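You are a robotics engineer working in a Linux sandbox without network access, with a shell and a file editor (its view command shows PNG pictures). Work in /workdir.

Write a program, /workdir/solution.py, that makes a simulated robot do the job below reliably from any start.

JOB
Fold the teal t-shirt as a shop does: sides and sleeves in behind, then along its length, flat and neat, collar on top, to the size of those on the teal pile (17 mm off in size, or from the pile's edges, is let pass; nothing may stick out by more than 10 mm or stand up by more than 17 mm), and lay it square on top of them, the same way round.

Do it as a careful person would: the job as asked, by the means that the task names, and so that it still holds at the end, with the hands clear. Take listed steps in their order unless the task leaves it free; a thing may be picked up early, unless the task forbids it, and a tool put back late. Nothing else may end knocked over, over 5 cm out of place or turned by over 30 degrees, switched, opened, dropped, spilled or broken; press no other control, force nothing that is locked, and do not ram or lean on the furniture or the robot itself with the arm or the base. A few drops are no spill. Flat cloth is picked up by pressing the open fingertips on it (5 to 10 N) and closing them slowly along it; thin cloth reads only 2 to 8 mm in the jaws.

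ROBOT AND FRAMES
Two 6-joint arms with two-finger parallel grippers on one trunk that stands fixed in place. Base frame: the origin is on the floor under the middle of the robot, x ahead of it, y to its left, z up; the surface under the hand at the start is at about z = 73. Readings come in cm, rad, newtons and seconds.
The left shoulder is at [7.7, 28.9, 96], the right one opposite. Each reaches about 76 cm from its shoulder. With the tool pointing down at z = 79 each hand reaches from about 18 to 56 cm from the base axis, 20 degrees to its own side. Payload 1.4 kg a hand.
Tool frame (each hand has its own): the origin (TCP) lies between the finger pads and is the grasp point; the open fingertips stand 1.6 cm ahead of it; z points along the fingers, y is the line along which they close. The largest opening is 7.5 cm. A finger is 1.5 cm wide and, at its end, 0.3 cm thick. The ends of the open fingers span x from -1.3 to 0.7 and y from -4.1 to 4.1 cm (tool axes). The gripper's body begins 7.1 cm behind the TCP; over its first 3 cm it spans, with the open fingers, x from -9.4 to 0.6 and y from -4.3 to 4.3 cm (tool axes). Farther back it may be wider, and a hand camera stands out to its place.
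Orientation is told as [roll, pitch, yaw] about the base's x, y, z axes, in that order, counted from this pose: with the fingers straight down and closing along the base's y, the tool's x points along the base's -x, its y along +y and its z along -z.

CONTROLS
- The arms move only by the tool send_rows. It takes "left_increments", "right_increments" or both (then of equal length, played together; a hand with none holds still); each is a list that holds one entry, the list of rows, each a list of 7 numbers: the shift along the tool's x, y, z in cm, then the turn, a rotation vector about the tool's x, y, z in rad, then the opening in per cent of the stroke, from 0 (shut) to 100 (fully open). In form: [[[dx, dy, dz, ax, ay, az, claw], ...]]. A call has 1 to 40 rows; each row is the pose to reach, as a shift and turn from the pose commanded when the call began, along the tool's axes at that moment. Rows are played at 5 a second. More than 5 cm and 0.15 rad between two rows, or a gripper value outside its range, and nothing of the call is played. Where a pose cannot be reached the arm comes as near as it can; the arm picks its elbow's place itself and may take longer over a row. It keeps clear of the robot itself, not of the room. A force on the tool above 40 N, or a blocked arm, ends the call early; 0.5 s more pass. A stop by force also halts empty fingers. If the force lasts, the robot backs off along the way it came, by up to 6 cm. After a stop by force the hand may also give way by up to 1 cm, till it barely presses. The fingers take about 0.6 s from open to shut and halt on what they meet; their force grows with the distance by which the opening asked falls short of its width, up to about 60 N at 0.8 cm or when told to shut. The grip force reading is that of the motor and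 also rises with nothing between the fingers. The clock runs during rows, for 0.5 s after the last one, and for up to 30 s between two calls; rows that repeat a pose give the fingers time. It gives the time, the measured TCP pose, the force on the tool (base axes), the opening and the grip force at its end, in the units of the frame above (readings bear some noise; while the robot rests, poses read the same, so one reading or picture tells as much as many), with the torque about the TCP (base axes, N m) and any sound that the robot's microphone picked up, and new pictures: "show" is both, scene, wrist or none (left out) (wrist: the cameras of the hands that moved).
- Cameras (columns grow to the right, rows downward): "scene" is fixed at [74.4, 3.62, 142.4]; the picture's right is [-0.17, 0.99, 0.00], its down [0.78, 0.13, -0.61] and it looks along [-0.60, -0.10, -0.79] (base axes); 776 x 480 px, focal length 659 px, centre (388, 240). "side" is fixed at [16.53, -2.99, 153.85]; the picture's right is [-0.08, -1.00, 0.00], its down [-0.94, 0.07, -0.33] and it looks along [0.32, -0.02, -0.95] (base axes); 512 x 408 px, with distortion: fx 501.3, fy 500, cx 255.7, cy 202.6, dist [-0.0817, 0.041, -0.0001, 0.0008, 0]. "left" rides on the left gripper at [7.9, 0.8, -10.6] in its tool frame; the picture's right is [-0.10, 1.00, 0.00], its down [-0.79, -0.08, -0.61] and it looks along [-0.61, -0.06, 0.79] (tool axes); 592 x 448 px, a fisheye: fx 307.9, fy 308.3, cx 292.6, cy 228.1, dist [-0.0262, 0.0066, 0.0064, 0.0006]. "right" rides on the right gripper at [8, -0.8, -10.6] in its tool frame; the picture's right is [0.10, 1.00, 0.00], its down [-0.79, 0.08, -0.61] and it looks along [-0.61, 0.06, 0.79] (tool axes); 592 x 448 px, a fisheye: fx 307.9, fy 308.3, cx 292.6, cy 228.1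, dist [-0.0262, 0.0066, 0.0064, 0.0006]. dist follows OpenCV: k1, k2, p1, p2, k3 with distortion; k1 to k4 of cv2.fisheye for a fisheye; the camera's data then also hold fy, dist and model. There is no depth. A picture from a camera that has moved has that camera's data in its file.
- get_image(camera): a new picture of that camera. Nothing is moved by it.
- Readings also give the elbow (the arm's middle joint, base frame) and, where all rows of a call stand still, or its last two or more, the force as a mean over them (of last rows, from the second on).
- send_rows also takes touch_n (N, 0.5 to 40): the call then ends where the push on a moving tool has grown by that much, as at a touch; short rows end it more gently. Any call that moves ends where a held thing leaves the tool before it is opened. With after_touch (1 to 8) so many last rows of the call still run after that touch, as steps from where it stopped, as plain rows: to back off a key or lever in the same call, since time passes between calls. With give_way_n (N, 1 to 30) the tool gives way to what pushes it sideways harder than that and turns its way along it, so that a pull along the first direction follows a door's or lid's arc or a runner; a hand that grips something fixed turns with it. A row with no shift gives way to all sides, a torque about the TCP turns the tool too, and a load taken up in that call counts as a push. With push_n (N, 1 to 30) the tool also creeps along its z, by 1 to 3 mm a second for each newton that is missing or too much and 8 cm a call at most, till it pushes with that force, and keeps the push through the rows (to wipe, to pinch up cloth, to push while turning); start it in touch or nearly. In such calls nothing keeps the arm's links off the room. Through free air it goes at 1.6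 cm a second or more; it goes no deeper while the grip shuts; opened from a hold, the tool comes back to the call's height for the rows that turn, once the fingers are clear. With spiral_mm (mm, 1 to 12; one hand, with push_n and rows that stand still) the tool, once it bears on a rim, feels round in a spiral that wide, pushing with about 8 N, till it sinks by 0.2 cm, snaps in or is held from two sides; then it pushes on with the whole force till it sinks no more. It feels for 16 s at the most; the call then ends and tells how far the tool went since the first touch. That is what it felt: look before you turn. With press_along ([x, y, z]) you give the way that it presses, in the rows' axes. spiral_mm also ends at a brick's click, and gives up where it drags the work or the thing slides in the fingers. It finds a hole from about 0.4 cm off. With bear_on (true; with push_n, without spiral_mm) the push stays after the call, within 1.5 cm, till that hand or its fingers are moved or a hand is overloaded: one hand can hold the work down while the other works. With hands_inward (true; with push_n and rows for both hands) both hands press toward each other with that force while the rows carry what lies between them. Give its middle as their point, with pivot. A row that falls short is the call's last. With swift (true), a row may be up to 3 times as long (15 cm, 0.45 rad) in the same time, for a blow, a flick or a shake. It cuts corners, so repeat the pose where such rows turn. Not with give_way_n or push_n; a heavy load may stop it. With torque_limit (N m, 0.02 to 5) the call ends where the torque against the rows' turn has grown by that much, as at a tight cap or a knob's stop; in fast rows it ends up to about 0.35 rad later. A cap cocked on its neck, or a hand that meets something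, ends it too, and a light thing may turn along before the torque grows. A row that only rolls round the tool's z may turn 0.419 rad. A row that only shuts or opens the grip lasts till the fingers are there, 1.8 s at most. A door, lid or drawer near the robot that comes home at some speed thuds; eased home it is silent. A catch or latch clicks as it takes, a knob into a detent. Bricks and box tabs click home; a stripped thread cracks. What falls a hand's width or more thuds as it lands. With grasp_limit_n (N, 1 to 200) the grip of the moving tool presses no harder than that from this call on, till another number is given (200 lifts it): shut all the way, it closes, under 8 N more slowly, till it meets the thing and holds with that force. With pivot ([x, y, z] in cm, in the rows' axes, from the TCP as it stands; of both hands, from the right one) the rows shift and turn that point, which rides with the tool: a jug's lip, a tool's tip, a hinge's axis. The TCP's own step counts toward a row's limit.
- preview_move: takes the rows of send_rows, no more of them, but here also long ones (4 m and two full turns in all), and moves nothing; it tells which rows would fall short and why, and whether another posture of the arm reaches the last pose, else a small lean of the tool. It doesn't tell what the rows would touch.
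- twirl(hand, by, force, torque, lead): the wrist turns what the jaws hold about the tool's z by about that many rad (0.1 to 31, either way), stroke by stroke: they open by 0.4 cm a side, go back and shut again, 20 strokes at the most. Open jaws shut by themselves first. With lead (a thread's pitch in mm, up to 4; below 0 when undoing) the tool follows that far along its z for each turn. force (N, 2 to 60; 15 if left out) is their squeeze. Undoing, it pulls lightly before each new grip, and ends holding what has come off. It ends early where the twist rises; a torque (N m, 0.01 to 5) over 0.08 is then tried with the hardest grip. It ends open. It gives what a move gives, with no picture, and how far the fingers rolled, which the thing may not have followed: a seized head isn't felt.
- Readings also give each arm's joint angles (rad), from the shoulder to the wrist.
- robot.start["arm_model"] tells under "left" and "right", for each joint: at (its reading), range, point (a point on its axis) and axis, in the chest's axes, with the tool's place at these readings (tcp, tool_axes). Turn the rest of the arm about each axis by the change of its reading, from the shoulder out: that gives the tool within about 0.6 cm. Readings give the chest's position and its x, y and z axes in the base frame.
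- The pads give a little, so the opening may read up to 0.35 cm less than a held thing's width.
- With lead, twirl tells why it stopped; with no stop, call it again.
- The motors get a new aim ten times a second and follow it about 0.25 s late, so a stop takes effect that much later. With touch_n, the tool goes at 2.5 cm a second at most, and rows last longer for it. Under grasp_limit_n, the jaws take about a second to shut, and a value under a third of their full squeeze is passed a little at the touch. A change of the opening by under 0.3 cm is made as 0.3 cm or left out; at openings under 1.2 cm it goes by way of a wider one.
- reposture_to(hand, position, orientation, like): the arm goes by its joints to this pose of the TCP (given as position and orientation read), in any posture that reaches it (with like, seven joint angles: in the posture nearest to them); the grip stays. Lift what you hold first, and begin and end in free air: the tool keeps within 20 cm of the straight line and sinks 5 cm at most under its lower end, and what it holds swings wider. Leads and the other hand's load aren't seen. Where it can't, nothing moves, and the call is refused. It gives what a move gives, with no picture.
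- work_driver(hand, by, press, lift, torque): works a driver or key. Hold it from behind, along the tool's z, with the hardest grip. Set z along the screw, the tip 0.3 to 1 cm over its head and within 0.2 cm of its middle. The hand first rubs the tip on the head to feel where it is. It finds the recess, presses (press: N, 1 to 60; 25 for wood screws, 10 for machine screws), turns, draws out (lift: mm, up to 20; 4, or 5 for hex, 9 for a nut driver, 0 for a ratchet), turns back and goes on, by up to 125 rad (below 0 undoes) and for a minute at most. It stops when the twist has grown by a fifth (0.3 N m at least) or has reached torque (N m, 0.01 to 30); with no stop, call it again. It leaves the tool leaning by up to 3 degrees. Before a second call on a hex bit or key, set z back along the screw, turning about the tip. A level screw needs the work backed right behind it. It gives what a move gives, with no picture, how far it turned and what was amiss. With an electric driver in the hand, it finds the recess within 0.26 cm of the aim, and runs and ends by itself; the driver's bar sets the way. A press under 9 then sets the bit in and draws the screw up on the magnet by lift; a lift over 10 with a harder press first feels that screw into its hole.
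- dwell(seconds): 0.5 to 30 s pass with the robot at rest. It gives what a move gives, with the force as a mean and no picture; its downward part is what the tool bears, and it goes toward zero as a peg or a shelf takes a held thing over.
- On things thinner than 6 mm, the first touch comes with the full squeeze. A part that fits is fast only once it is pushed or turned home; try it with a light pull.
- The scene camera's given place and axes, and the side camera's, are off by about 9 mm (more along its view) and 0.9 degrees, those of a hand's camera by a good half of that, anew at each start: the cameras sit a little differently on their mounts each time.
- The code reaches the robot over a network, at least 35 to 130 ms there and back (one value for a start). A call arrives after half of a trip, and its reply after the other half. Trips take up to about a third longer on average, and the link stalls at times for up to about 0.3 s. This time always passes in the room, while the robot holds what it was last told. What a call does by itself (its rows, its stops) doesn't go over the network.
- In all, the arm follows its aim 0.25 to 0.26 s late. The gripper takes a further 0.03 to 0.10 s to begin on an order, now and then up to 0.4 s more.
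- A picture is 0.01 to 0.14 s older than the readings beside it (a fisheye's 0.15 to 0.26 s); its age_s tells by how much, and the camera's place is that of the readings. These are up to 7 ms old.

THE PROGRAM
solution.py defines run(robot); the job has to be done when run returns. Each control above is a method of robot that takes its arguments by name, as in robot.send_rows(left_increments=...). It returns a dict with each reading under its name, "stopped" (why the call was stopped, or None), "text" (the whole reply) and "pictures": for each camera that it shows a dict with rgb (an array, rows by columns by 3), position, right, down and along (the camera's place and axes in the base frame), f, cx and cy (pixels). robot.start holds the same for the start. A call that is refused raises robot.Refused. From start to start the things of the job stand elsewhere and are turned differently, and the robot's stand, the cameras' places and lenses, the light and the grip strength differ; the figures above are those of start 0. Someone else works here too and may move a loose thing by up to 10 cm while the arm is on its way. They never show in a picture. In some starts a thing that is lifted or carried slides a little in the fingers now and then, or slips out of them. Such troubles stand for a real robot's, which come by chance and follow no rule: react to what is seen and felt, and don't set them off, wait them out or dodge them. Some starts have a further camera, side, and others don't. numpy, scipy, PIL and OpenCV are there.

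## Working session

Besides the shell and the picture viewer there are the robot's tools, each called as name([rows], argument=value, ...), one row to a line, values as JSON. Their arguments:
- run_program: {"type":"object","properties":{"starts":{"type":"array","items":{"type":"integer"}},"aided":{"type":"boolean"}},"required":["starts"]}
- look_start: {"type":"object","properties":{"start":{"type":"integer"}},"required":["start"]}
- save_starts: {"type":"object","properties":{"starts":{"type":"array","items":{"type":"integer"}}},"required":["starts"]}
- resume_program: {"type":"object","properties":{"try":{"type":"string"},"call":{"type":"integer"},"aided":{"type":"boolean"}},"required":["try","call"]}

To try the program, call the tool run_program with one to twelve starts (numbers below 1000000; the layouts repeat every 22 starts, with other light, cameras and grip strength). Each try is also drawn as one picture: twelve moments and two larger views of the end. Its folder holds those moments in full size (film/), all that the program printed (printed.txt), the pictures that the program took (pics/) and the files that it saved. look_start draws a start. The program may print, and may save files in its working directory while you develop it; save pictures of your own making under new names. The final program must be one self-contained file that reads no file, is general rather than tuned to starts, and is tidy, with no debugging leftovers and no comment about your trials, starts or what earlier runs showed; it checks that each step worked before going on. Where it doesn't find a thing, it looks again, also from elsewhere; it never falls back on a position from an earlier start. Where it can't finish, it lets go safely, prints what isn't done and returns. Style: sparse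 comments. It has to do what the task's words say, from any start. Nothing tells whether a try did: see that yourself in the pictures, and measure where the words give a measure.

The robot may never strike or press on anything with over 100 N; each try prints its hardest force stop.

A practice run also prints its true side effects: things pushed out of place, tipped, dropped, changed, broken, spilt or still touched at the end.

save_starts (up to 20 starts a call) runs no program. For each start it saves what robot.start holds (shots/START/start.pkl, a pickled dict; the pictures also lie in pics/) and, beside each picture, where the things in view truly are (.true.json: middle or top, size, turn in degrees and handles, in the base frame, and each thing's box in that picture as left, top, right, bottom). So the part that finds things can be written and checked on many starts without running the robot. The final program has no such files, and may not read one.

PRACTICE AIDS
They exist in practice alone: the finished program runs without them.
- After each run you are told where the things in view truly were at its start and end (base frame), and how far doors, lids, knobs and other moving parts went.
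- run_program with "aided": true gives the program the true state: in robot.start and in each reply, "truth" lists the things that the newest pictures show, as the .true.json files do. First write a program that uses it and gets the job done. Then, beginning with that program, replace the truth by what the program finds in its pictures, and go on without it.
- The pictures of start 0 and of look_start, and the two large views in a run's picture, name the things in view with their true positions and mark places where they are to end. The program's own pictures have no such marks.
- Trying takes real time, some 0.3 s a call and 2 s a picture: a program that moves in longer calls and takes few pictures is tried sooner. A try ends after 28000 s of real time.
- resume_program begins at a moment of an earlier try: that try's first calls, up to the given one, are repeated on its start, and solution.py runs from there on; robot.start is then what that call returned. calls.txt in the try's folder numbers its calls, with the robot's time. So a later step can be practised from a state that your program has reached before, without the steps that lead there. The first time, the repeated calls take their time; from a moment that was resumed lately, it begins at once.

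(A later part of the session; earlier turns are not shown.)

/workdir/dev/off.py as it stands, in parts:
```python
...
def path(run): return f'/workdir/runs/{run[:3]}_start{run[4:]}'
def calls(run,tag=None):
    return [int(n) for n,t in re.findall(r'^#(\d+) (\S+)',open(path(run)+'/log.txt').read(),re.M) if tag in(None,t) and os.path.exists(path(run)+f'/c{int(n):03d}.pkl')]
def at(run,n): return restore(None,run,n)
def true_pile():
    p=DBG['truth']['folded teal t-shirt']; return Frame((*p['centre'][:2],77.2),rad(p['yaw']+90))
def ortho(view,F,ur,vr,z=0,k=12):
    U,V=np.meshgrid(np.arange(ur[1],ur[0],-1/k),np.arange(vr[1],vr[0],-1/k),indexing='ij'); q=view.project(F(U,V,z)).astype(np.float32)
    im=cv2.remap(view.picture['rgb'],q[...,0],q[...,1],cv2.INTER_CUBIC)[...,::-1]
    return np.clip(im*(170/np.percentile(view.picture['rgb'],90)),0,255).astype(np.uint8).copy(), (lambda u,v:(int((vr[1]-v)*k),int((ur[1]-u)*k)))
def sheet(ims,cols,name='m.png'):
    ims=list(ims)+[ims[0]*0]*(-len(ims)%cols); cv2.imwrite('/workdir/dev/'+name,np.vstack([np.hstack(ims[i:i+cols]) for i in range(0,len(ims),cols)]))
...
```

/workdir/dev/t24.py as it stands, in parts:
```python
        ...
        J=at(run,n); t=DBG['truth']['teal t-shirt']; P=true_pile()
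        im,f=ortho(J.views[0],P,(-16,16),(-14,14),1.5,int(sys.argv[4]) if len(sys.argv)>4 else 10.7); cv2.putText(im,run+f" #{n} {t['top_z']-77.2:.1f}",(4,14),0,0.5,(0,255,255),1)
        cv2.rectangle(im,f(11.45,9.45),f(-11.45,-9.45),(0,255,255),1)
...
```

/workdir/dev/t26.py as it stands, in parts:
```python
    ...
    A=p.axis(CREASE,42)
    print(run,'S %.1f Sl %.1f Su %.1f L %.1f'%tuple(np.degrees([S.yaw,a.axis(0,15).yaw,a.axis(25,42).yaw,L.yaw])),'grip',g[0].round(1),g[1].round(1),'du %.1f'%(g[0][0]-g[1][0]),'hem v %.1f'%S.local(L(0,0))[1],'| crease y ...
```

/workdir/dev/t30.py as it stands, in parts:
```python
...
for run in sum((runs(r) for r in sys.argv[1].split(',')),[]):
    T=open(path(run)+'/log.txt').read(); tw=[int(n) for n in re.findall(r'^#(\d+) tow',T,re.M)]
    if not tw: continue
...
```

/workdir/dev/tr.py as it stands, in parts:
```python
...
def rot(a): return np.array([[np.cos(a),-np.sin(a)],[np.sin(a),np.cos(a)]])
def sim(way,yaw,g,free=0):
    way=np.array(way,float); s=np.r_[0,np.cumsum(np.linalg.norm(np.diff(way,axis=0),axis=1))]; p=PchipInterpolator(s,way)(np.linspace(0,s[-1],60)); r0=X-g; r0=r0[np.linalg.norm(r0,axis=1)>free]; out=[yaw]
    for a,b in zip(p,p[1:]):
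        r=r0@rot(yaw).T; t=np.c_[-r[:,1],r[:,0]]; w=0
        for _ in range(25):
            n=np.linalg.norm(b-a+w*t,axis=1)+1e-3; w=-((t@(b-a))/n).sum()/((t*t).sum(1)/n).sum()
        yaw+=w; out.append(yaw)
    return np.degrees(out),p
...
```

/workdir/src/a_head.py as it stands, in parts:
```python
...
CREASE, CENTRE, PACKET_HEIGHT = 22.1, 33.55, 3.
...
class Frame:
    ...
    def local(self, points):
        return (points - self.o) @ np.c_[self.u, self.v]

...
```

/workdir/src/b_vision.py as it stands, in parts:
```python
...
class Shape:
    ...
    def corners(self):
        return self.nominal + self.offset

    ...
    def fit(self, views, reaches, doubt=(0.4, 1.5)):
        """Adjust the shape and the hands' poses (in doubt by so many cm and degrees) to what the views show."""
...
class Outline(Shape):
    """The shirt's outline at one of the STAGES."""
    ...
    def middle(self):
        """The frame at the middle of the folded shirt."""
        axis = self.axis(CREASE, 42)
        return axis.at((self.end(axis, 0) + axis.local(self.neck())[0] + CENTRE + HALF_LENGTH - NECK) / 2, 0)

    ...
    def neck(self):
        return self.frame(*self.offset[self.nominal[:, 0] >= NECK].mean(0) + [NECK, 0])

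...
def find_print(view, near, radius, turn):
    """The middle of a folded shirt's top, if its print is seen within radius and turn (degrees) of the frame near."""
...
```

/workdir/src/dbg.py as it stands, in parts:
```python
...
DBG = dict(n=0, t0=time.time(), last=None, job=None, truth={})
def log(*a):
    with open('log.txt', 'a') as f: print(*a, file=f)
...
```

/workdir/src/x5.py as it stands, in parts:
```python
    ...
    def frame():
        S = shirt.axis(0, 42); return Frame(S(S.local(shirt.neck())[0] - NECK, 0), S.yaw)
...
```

```bash
cd /workdir; cat dev/tr.py; cat dev/tr2.py; cat dev/t32.py; python3 dev/pp.py 6 300 034_25,034_149,034_175,034_48 tow:0/lr,tow:1/lr,tow:2/lr
```

```text
import numpy as np,sys
from scipy.optimize import minimize
from scipy.interpolate import PchipInterpolator
U,V=np.meshgrid(np.linspace(-11,8,11),np.linspace(-8.7,8.7,11)); X=np.c_[U.ravel(),V.ravel()]
def rot(a): return np.array([[np.cos(a),-np.sin(a)],[np.sin(a),np.cos(a)]])
def sim(way,yaw,g,free=0):
    way=np.array(way,float); s=np.r_[0,np.cumsum(np.linalg.norm(np.diff(way,axis=0),axis=1))]; p=PchipInterpolator(s,way)(np.linspace(0,s[-1],60)); r0=X-g; r0=r0[np.linalg.norm(r0,axis=1)>free]; out=[yaw]
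    for a,b in zip(p,p[1:]):
        r=r0@rot(yaw).T; t=np.c_[-r[:,1],r[:,0]]; w=0
        for _ in range(25):
            n=np.linalg.norm(b-a+w*t,axis=1)+1e-3; w=-((t@(b-a))/n).sum()/((t*t).sum(1)/n).sum()
        yaw+=w; out.append(yaw)
    return np.degrees(out),p
if __name__=='__main__':
  for g in ((-8.6,6.6),):
    g=np.array(g)
    for B,psi,mid in (((12,-25),-25,[(7.5,-5),(2.5,3),(-4,6)]),((12,-25),-25,[(7,-6),(2,1),(-4,4.8)]),((12,-25),-15,[(5,-7),(1,1),(-4,5)]),((15,-24),-10,[(5,-7),(1,0),(-4,4.5)]),((8,-26),-20,[(5,-7),(2.5,1),(-3,5.6)]),((8,-26),0,[(4,-8),(2.5,1),(-3,5.6)])):
        s=np.array(B)+rot(np.radians(psi))@g
        for free in (0,11):
            y,p=sim([s,*mid,g],np.radians(psi),g,free); print(B,psi,s.round(1),mid,free,y[::10].round(0),y[-1].round(1))
from tr import *
g=np.array((-8.5,6.5))
for B,psi,mid in (((10,-26.5),-20,[(7,-8),(5.5,0),(0,4.8),(-5,6.3)]),((10,-27.5),-30,[(7.5,-7),(5,0.5),(0,4.5),(-5,6.1)]),((10,-27.5),-30,[(7.5,-7),(4,0.5),(-1,4),(-5,5.6)]),((10,-27.5),-30,[(7.5,-7),(4,1.5),(-1,5.3),(-5,6.5)])):
    s=np.array(B)+rot(np.radians(psi))@g
    for free in (0,11):
        y,p=sim([s,*mid,g],np.radians(psi),g,free); i=[np.linalg.norm(p-m,axis=1).argmin() for m in mid]; print(B,psi,s.round(1),mid,free,y[i].round(0),y[-1].round(1))
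exec(open('/workdir/dev/off.py').read())
from cam import load,truth
A=Arm('left',load(0))
for lean in (0,15,30,36,45,55):
    print(lean,[max(r for r in np.arange(30,80,0.5) if A.reaches(np.array([7.7+r,28.9,z]),tool(0,(-rad(lean),0)),0)) for z in (73.5,79,84)])
for s in [s for s in range(22) if truth(s)[1]]:
    t,p=truth(s); p=sorted(p,key=lambda p:-p['centre'][2]); P=Frame((*p[0]['centre'][:2],77.2),rad(p[0]['yaw']+90)); d=lambda x:round(float(np.linalg.norm(x[:2]-[7.7,28.9])),1)
    print(s,P.o[:2],round(np.degrees(P.yaw)),'lower',P.local(np.array(p[-1]['centre'])),round(p[-1]['yaw']-p[0]['yaw']),'B14',d(P(14,-27)),'B10',d(P(10,-27)),'B8',d(P(8,-27)),'mid',d(P(5,2)),'end',P(-8.6,6.6)[:2],d(P(-8.6,6.6)))
```

View /workdir/dev/m.png

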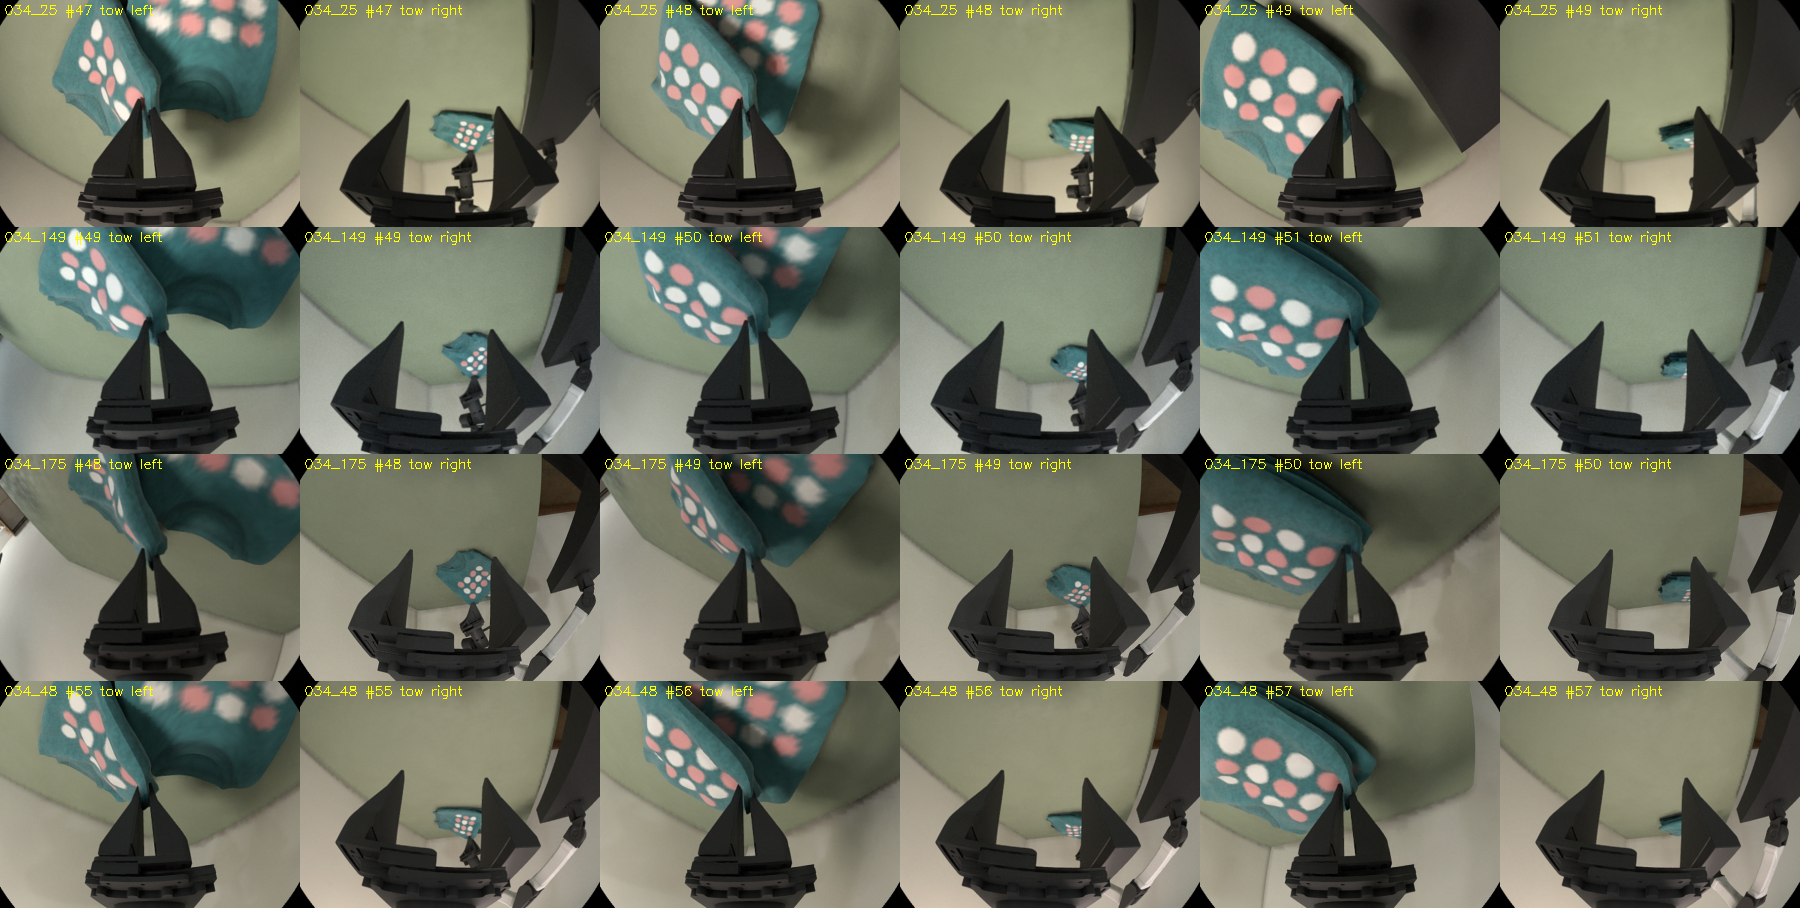

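```bash
cd /workdir/dev; cat > tr3.py <<'E'
from tr import *
g=np.array((-8.5,6.9)); e=g+[-1.05,0.55]
def run(B,psi,mid,end):
    s=np.array(B)+rot(np.radians(psi))@g
    print(B,psi,s.round(1),np.round(mid,1).tolist(),[sim([s,*mid,end],np.radians(psi),g,free)[0][-1].round(1) for free in (0,11)])
old=[(7,-9),(5,0.5),(0,e[1]-2),(e[0]+3.5,e[1]-0.5)]
for B,psi in (((10.5,-27.2),-31),((10.5,-27.2),-25),((10.5,-27.2),-37),((6,-27.5),-31),((3,-28),-31),((6,-28),-40)): run(B,psi,old,e)
e=e+[0,0.75]
for mid in ([(7,-9),(5,1.5),(0,e[1]-2),(e[0]+3.5,e[1]-0.5)],[(7,-9),(5,2),(0,e[1]-1.2),(e[0]+3.5,e[1]-0.1)],[(7,-9),(5,2.5),(0,e[1]-0.8),(e[0]+3.5,e[1]+0.1)],[(7,-9),(6,2),(1,e[1]-1.2),(e[0]+3.5,e[1]-0.3)],[(6,-9),(4,2),(-1,e[1]-0.8),(e[0]+3.5,e[1]+0.1)]):
    for B,psi in (((10.5,-27.2),-31),((6,-27.5),-31)): run(B,psi,mid,e)
E
python3 tr3.py; python3 t32.py
```

```text
(10.5, -27.2) -31 [  6.8 -16.9] [[7.0, -9.0], [5.0, 0.5], [0.0, 5.4], [-6.1, 7.0]] [np.float64(6.6), np.float64(2.8)]
(10.5, -27.2) -25 [  5.7 -17.4] [[7.0, -9.0], [5.0, 0.5], [0.0, 5.4], [-6.1, 7.0]] [np.float64(6.6), np.float64(2.9)]
(10.5, -27.2) -37 [  7.9 -16.6] [[7.0, -9.0], [5.0, 0.5], [0.0, 5.4], [-6.1, 7.0]] [np.float64(6.5), np.float64(2.7)]
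(6, -27.5) -31 [  2.3 -17.2] [[7.0, -9.0], [5.0, 0.5], [0.0, 5.4], [-6.1, 7.0]] [np.float64(4.1), np.float64(0.0)]
(3, -28) -31 [ -0.7 -17.7] [[7.0, -9.0], [5.0, 0.5], [0.0, 5.4], [-6.1, 7.0]] [np.float64(2.7), np.float64(-1.7)]
(6, -28) -40 [  3.9 -17.3] [[7.0, -9.0], [5.0, 0.5], [0.0, 5.4], [-6.1, 7.0]] [np.float64(4.0), np.float64(-0.2)]
(10.5, -27.2) -31 [  6.8 -16.9] [[7.0, -9.0], [5.0, 1.5], [0.0, 6.2], [-6.1, 7.7]] [np.float64(6.6), np.float64(2.8)]
(6, -27.5) -31 [  2.3 -17.2] [[7.0, -9.0], [5.0, 1.5], [0.0, 6.2], [-6.1, 7.7]] [np.float64(4.3), np.float64(0.1)]
(10.5, -27.2) -31 [  6.8 -16.9] [[7.0, -9.0], [5.0, 2.0], [0.0, 7.0], [-6.1, 8.1]] [np.float64(8.0), np.float64(4.0)]
(6, -27.5) -31 [  2.3 -17.2] [[7.0, -9.0], [5.0, 2.0], [0.0, 7.0], [-6.1, 8.1]] [np.float64(5.6), np.float64(1.3)]
(10.5, -27.2) -31 [  6.8 -16.9] [[7.0, -9.0], [5.0, 2.5], [0.0, 7.4], [-6.1, 8.3]] [np.float64(8.7), np.float64(4.7)]
(6, -27.5) -31 [  2.3 -17.2] [[7.0, -9.0], [5.0, 2.5], [0.0, 7.4], [-6.1, 8.3]] [np.float64(6.3), np.float64(1.9)]
(10.5, -27.2) -31 [  6.8 -16.9] [[7.0, -9.0], [6.0, 2.0], [1.0, 7.0], [-6.1, 7.9]] [np.float64(8.7), np.float64(4.7)]
(6, -27.5) -31 [  2.3 -17.2] [[7.0, -9.0], [6.0, 2.0], [1.0, 7.0], [-6.1, 7.9]] [np.float64(6.2), np.float64(2.0)]
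(10.5, -27.2) -31 [  6.8 -16.9] [[6.0, -9.0], [4.0, 2.0], [-1.0, 7.4], [-6.1, 8.3]] [np.float64(6.3), np.float64(2.4)]
(6, -27.5) -31 [  2.3 -17.2] [[6.0, -9.0], [4.0, 2.0], [-1.0, 7.4], [-6.1, 8.3]] [np.float64(3.8), np.float64(-0.4)]
0 [np.float64(46.5), np.float64(46.0), np.float64(45.0)]
15 [np.float64(53.5), np.float64(53.0), np.float64(51.5)]
30 [np.float64(60.0), np.float64(59.5), np.float64(58.5)]
36 [np.float64(63.0), np.float64(62.5), np.float64(61.5)]
45 [np.float64(66.5), np.float64(66.0), np.float64(65.5)]
55 [np.float64(69.5), np.float64(70.0), np.float64(69.5)]
0 [43.7 36.8] -18 lower [ 0.85 -0.67] -3 B14 46.6 B10 42.6 B8 40.7 mid 42.2 end [37.56 45.73] 34.3
1 [47.7 38.8] 5 lower [0. 0.] 0 B14 58.5 B10 54.7 B8 52.9 mid 46.5 end [38.56 44.63] 34.6
2 [35.9 41.8] 0 lower [ 1.1 -0.9] -2 B14 44.5 B10 40.7 B8 38.8 mid 36.4 end [27.3 48.4] 27.6
3 [32. 32.] 8 lower [ 1.26 -0.38] -3 B14 47.2 B10 44.0 B8 42.4 mid 29.5 end [22.57 37.34] 17.1
4 [40.1 60.3] 18 lower [ 1.24 -0.4 ] -3 B14 55.0 B10 51.0 B8 49.0 mid 50.5 end [29.88 63.92] 41.5
5 [46.9 44.9] -29 lower [ 0.6  -0.47] -3 B14 41.0 B10 37.0 B8 35.0 mid 47.1 end [42.58 54.84] 43.5
6 [46.9 41.3] 12 lower [ 1.39 -0.19] -2 B14 59.6 B10 55.9 B8 54.1 mid 46.3 end [37.12 45.97] 34.0
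7 [48.6 40.3] 18 lower [ 1.21 -0.5 ] -3 B14 63.3 B10 59.8 B8 58.1 mid 47.4 end [38.38 43.92] 34.2
8 [38.9 30.3] 7 lower [ 1.27 -0.36] -2 B14 53.9 B10 50.6 B8 49.0 mid 36.1 end [29.56 35.8 ] 22.9
9 [30.8 44.9] 5 lower [ 1.36 -0.52] -3 B14 40.6 B10 36.8 B8 34.9 mid 33.4 end [21.66 50.73] 25.9
10 [40.6 59.8] 2 lower [ 1.07 -0.74] -3 B14 48.0 B10 44.0 B8 42.0 mid 50.2 end [31.77 66.1 ] 44.3
11 [53.2 46.5] 15 lower [0. 0.] 0 B14 66.2 B10 62.4 B8 60.6 mid 54.0 end [43.18 50.65] 41.6
12 [50.8 46.6] 19 lower [0. 0.] 0 B14 65.2 B10 61.5 B8 59.7 mid 51.7 end [40.52 50.04] 39.0
13 [44. 42.] 27 lower [ 0.8  -1.08] -2 B14 61.2 B10 57.8 B8 56.2 mid 43.4 end [33.34 43.98] 29.7
14 [46.2 39.7] -7 lower [ 1.08 -1.38] -2 B14 52.2 B10 48.3 B8 46.4 mid 45.4 end [38.47 47.3 ] 35.8
15 [49.  42.5] 9 lower [ 1.38 -0.22] -3 B14 60.3 B10 56.6 B8 54.7 mid 48.8 end [39.47 47.67] 36.9
16 [34.5 35.8] 0 lower [ 1.1 -0.9] -3 B14 45.5 B10 41.9 B8 40.2 mid 33.0 end [25.9 42.4] 22.7
17 [41.5 55.5] -21 lower [ 0.81 -0.44] -3 B14 37.4 B10 33.5 B8 31.6 mid 47.4 end [35.84 64.74] 45.6
18 [43.5 47.5] -29 lower [ 0.6  -0.47] -3 B14 36.9 B10 33.0 B8 31.0 mid 44.9 end [39.18 57.44] 42.5
19 [34.  49.2] 31 lower [ 0.77 -1.05] -3 B14 52.4 B10 48.8 B8 47.1 mid 38.4 end [23.23 50.43] 26.5
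20 [37.5 42.2] 19 lower [ 1.2  -0.52] -2 B14 52.4 B10 48.9 B8 47.1 mid 37.8 end [27.22 45.64] 25.7
21 [45.2 46.9] -21 lower [ 0.81 -0.44] -2 B14 42.7 B10 38.7 B8 36.7 mid 46.5 end [39.54 56.14] 41.9
```

```bash
cd /workdir; cat > dev/t37.py <<'E'
exec(open('/workdir/dev/off.py').read())
ims=[]; idx=[int(x) for x in sys.argv[2].split(',')]
for run in sum((runs(r) for r in sys.argv[1].split(',')),[]):
    T=open(path(run)+'/log.txt').read(); tw=[int(n) for n in re.findall(r'^#(\d+) tow',T,re.M)]
    hs=[n for n in calls(run,'hover') if n>tw[-1]]
    for i in idx:
        if i>=len(hs): continue
        n=hs[i]; J=at(run,n); t=DBG['truth']['teal t-shirt']; Q=true_pile(); P=J.pile; v=J.views[0]
        top=find_print(v,P.at(0,0,PACKET_HEIGHT),14,45)
        if not top: print(run,n,'no print'); continue
        s=Outline('packet',top.at(-CENTRE,0,-PACKET_HEIGHT)).fit([v],(15,8,4,3),(0.01,0.03)); M=s.middle(); C=P.local(s.frame(*s.corners.T))
        c=Q.local(np.array(t['corners'])); cr=c[c[:,0]<0]; sh=c[c[:,0]>0]; yaw=np.degrees(np.arctan2(sh[:,1].mean()-cr[:,1].mean(),20.4))
        print(run,n,'ag %.2f'%v.agreement,'mid',P.local(M.o),'yaw %.1f'%np.degrees(M.yaw-P.yaw),'| true',(Q.local(np.array(t['centre']))+[1.7,0]),'vc %.1f yaw %.1f'%(c[:,1].mean(),yaw),'| L',C[1:4,1],'R',C[:-4:-1,1],'near',C[[1,0,-1],0],'neck %.1f'%P.local(s.neck())[0],'%.1f'%Q.local(np.array(t['neck']))[0])
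        im,f=ortho(v,P,(-16,16),(-14,14),1.,12); cv2.putText(im,run+f" #{n} {t['top_z']-77.2:.1f}",(4,14),0,0.5,(0,255,255),1)
        cv2.rectangle(im,f(11.45,9.45),f(-11.45,-9.45),(0,255,255),1); cv2.polylines(im,[np.array([f(*x) for x in C])],True,(255,0,255),1)
        for x in c: cv2.circle(im,f(*x),3,(0,0,255),-1)
        ims.append(im)
sheet(ims,4)
E
python3 dev/t37.py 034 0
```

```text
034_0 52 ag 0.94 mid [-0.15 -0.85] yaw -2.3 | true [-0.07 -1.06] vc -0.6 yaw -2.4 | L [9.62 9.78 9.4 ] R [-10.39 -11.47 -11.74] near [-11.35 -11.66 -11.71] neck 9.7 9.9
034_25 51 ag 0.96 mid [-0.59 -0.46] yaw -2.0 | true [-0.28 -0.43] vc -0.6 yaw -0.9 | L [9.49 9.94 9.51] R [ -9.49 -10.93 -10.93] near [-11.63 -11.96 -11.88] neck 9.2 9.5
034_48 59 ag 0.94 mid [-0.2  -1.58] yaw -4.1 | true [ 0.32 -1.65] vc -1.6 yaw -3.2 | L [8.92 8.68 8.51] R [-10.35 -11.73 -13.05] near [-11.32 -11.93 -11.95] neck 9.9 9.9
034_77 87 ag 0.89 mid [-0.54 -1.67] yaw -7.6 | true [ 0.03 -1.21] vc -0.7 yaw -0.7 | L [9.5  9.77 6.63] R [-10.48 -12.37 -12.84] near [-10.98 -12.72 -11.21] neck 9.9 8.4
034_100 58 ag 0.96 mid [-0.3  -0.45] yaw -2.0 | true [-0.21 -0.96] vc -0.5 yaw -6.6 | L [8.93 9.79 9.44] R [ -9.05 -10.61 -10.97] near [-12.06 -11.96 -11.53] neck 9.8 9.9
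034_129 52 ag 0.90 mid [-0.64 -0.18] yaw 4.5 | true [ 0.17 -0.6 ] vc -0.4 yaw 5.5 | L [ 8.06  9.49 10.94] R [-10.09 -10.25  -9.94] near [-13.18 -12.05 -10.43] neck 9.1 9.0
034_149 53 ag 0.94 mid [-0.05 -1.36] yaw -3.5 | true [-0.01 -1.41] vc -1.0 yaw -1.9 | L [9.1  8.91 8.33] R [-10.11 -11.75 -11.96] near [-11.06 -12.15 -12.12] neck 10.3 10.5
034_175 52 ag 0.92 mid [-0.32 -1.55] yaw -4.4 | true [ 0.04 -1.82] vc -1.8 yaw -2.3 | L [8.99 8.84 7.98] R [-10.36 -11.71 -12.57] near [-11.5  -12.3  -12.58] neck 10.1 10.4
034_184 54 ag 0.93 mid [-1.06 -0.89] yaw -4.5 | true [-0.73 -1.48] vc -0.9 yaw -5.0 | L [9.55 8.98 8.78] R [ -9.07 -11.15 -11.47] near [-11.12 -12.48 -13.29] neck 8.8 9.1
034_207 55 ag 0.92 mid [-0.69 -0.66] yaw -2.3 | true [-0.97 -0.67] vc -0.9 yaw -1.3 | L [ 8.78 11.    9.27] R [ -9.86 -11.31 -12.04] near [-12.1  -12.59 -12.77] neck 9.6 9.1
034_235 57 ag 0.96 mid [-1.52 -1.43] yaw -4.3 | true [-0.87 -1.52] vc -1.5 yaw -3.1 | L [8.83 8.86 8.66] R [ -9.85 -11.79 -12.77] near [-12.63 -13.3  -13.17] neck 8.5 9.0
034_247 53 ag 0.96 mid [-0.84 -0.97] yaw -4.0 | true [-0.31 -1.12] vc -1.5 yaw -3.0 | L [9.24 9.33 8.35] R [ -9.56 -11.18 -11.47] near [-11.93 -12.48 -12.65] neck 9.3 10.1
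```

View /workdir/dev/m.png

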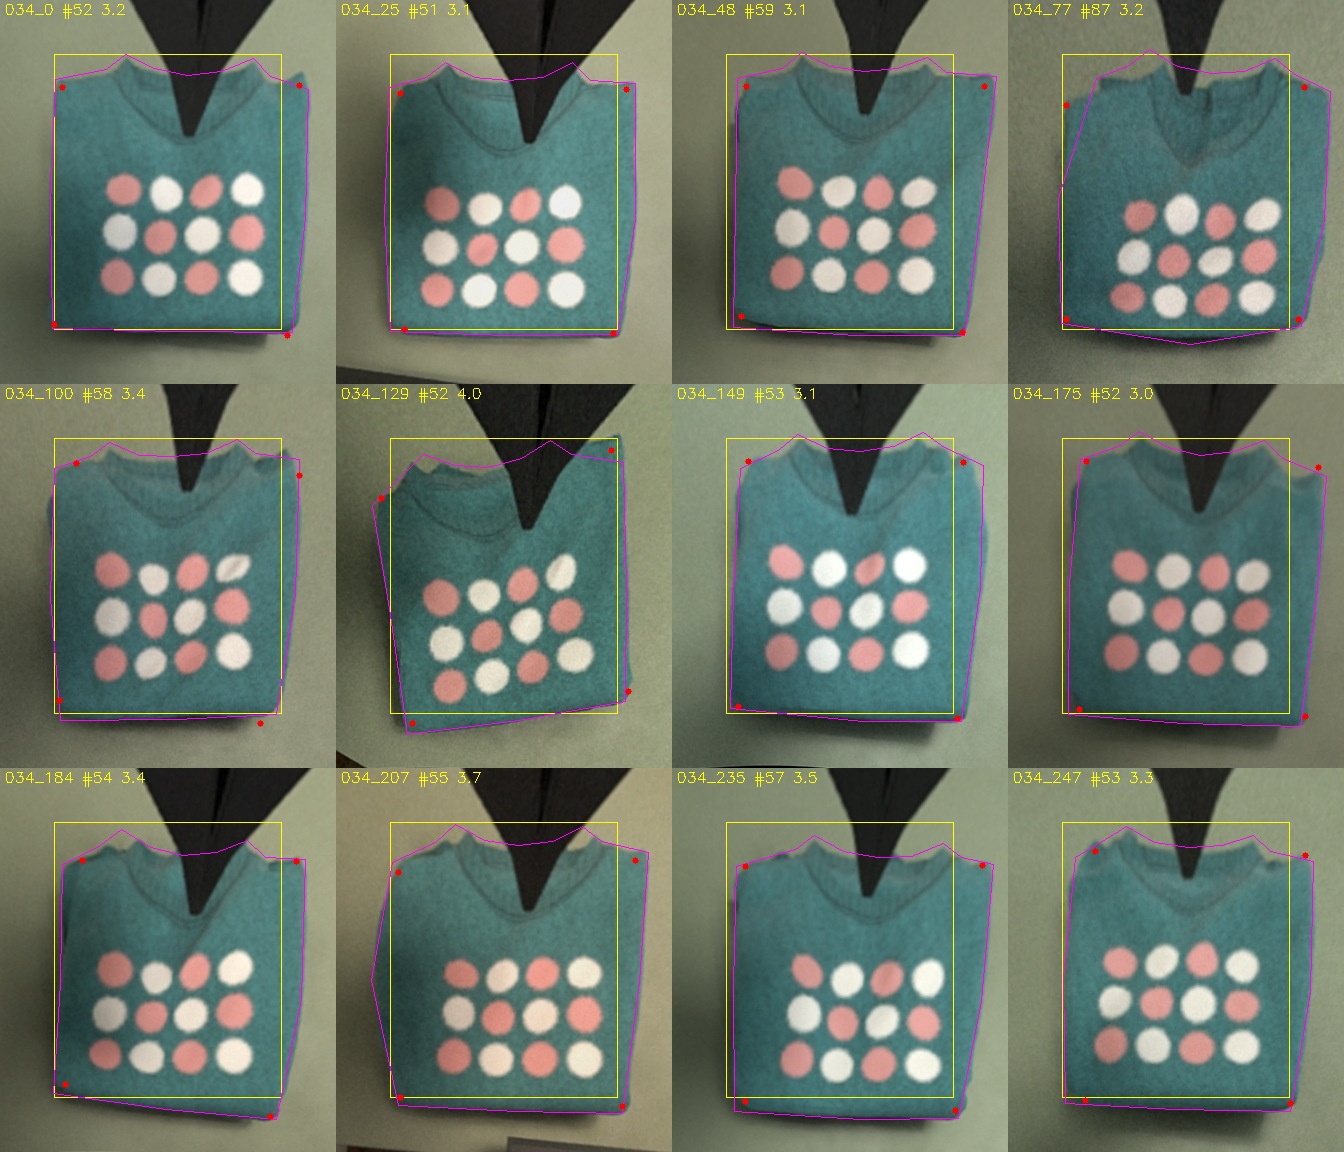

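```bash
cd /workdir; tail -32 runs/031_start247/log.txt | cut -c1-200; tail -4 runs/031_start247/calls.txt; cat runs/031_start247/printed.txt; grep -h '^#' runs/034_*/log.txt | awk '{split($4,a,"="); split($3,b,"="); if ($1=="#1") {p=0;q=0}; d=a[2]-p; e=b[2]-q; p=a[2]; q=b[2]; s[$2]+=d; t[$2]+=e; if (d>m[$2]) m[$2]=d} END {for (k in s) print k, s[k]/12, t[k]/12, m[k]}'
```

```text
  File "solution.py", line 1129, in run
    try: globals().get('experiment', _run0)(robot)
         ~~~~~~~~~~~~~~~~~~~~~~~~~~~~~~~~~~^^^^^^^
  File "solution.py", line 1174, in experiment
    J = Job(robot); J.do()
                    ~~~~^^
  File "solution.py", line 1045, in do
    if self.step():
       ~~~~~~~~~^^
  File "solution.py", line 1028, in step
    self.fold_side(shirt, 'left')
    ~~~~~~~~~~~~~~^^^^^^^^^^^^^^^
  File "solution.py", line 776, in fold_side
    higher = self.pinch({h: (jaws(h), -g * S.v, R[h]) for h in HANDS}, gap, 7)
  File "solution.py", line 752, in pinch
    self.hands.play({h: [Step(at(h, gap * (1 - k), drift * k, higher[h] / 2), spots[h][2], gap * (1 - k), push)
    ~~~~~~~~~~~~~~~^^^^^^^^^^^^^^^^^^^^^^^^^^^^^^^^^^^^^^^^^^^^^^^^^^^^^^^^^^^^^^^^^^^^^^^^^^^^^^^^^^^^^^^^^^^^
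                         for k in ks] for h in spots}, grasp_limit_n=GRIP)
                         ^^^^^^^^^^^^^^^^^^^^^^^^^^^^^^^^^^^^^^^^^^^^^^^^^
  File "solution.py", line 297, in play
    reply = self.send({h: path[done:done + 40] for h, path in paths.items()}, options)
  File "solution.py", line 1081, in _send
    r = _send0(self, paths, options); DBG['n'] += 1; DBG['last'] = r; tag = _caller(); _note(r)
  File "solution.py", line 284, in send
    reply = self.robot.send_rows(**{h + '_increments': [r.tolist()] for h, r in rows.items()}, **options)
           ~~~~~~~~~~~~^^
Refused: the controller broke the call off; the robot may have moved

4 11.0 s send_rows
5 14.3 s send_rows
6 18.7 s send_rows
7 21.5 s send_rows
error
survey 2.5 1.89167 2
find_pile 4.58333 2.30833 5
_tow 3 2.76667 4
drag 62.9167 9.3 76
fold_length 134.333 14.725 76
tow 116.5 8.075 53
fold_side 160.5 20.9083 80
let_go 55.8333 7.26667 33
hover 32.5833 17.8 8
tug 22.75 2.05 28
recover 6.5 0.816667 35
pinch 483.917 41.85 194
go_home 68.8333 21.3417 28
scoop 205.333 20.225 67
slide 320.333 32.4417 167
```

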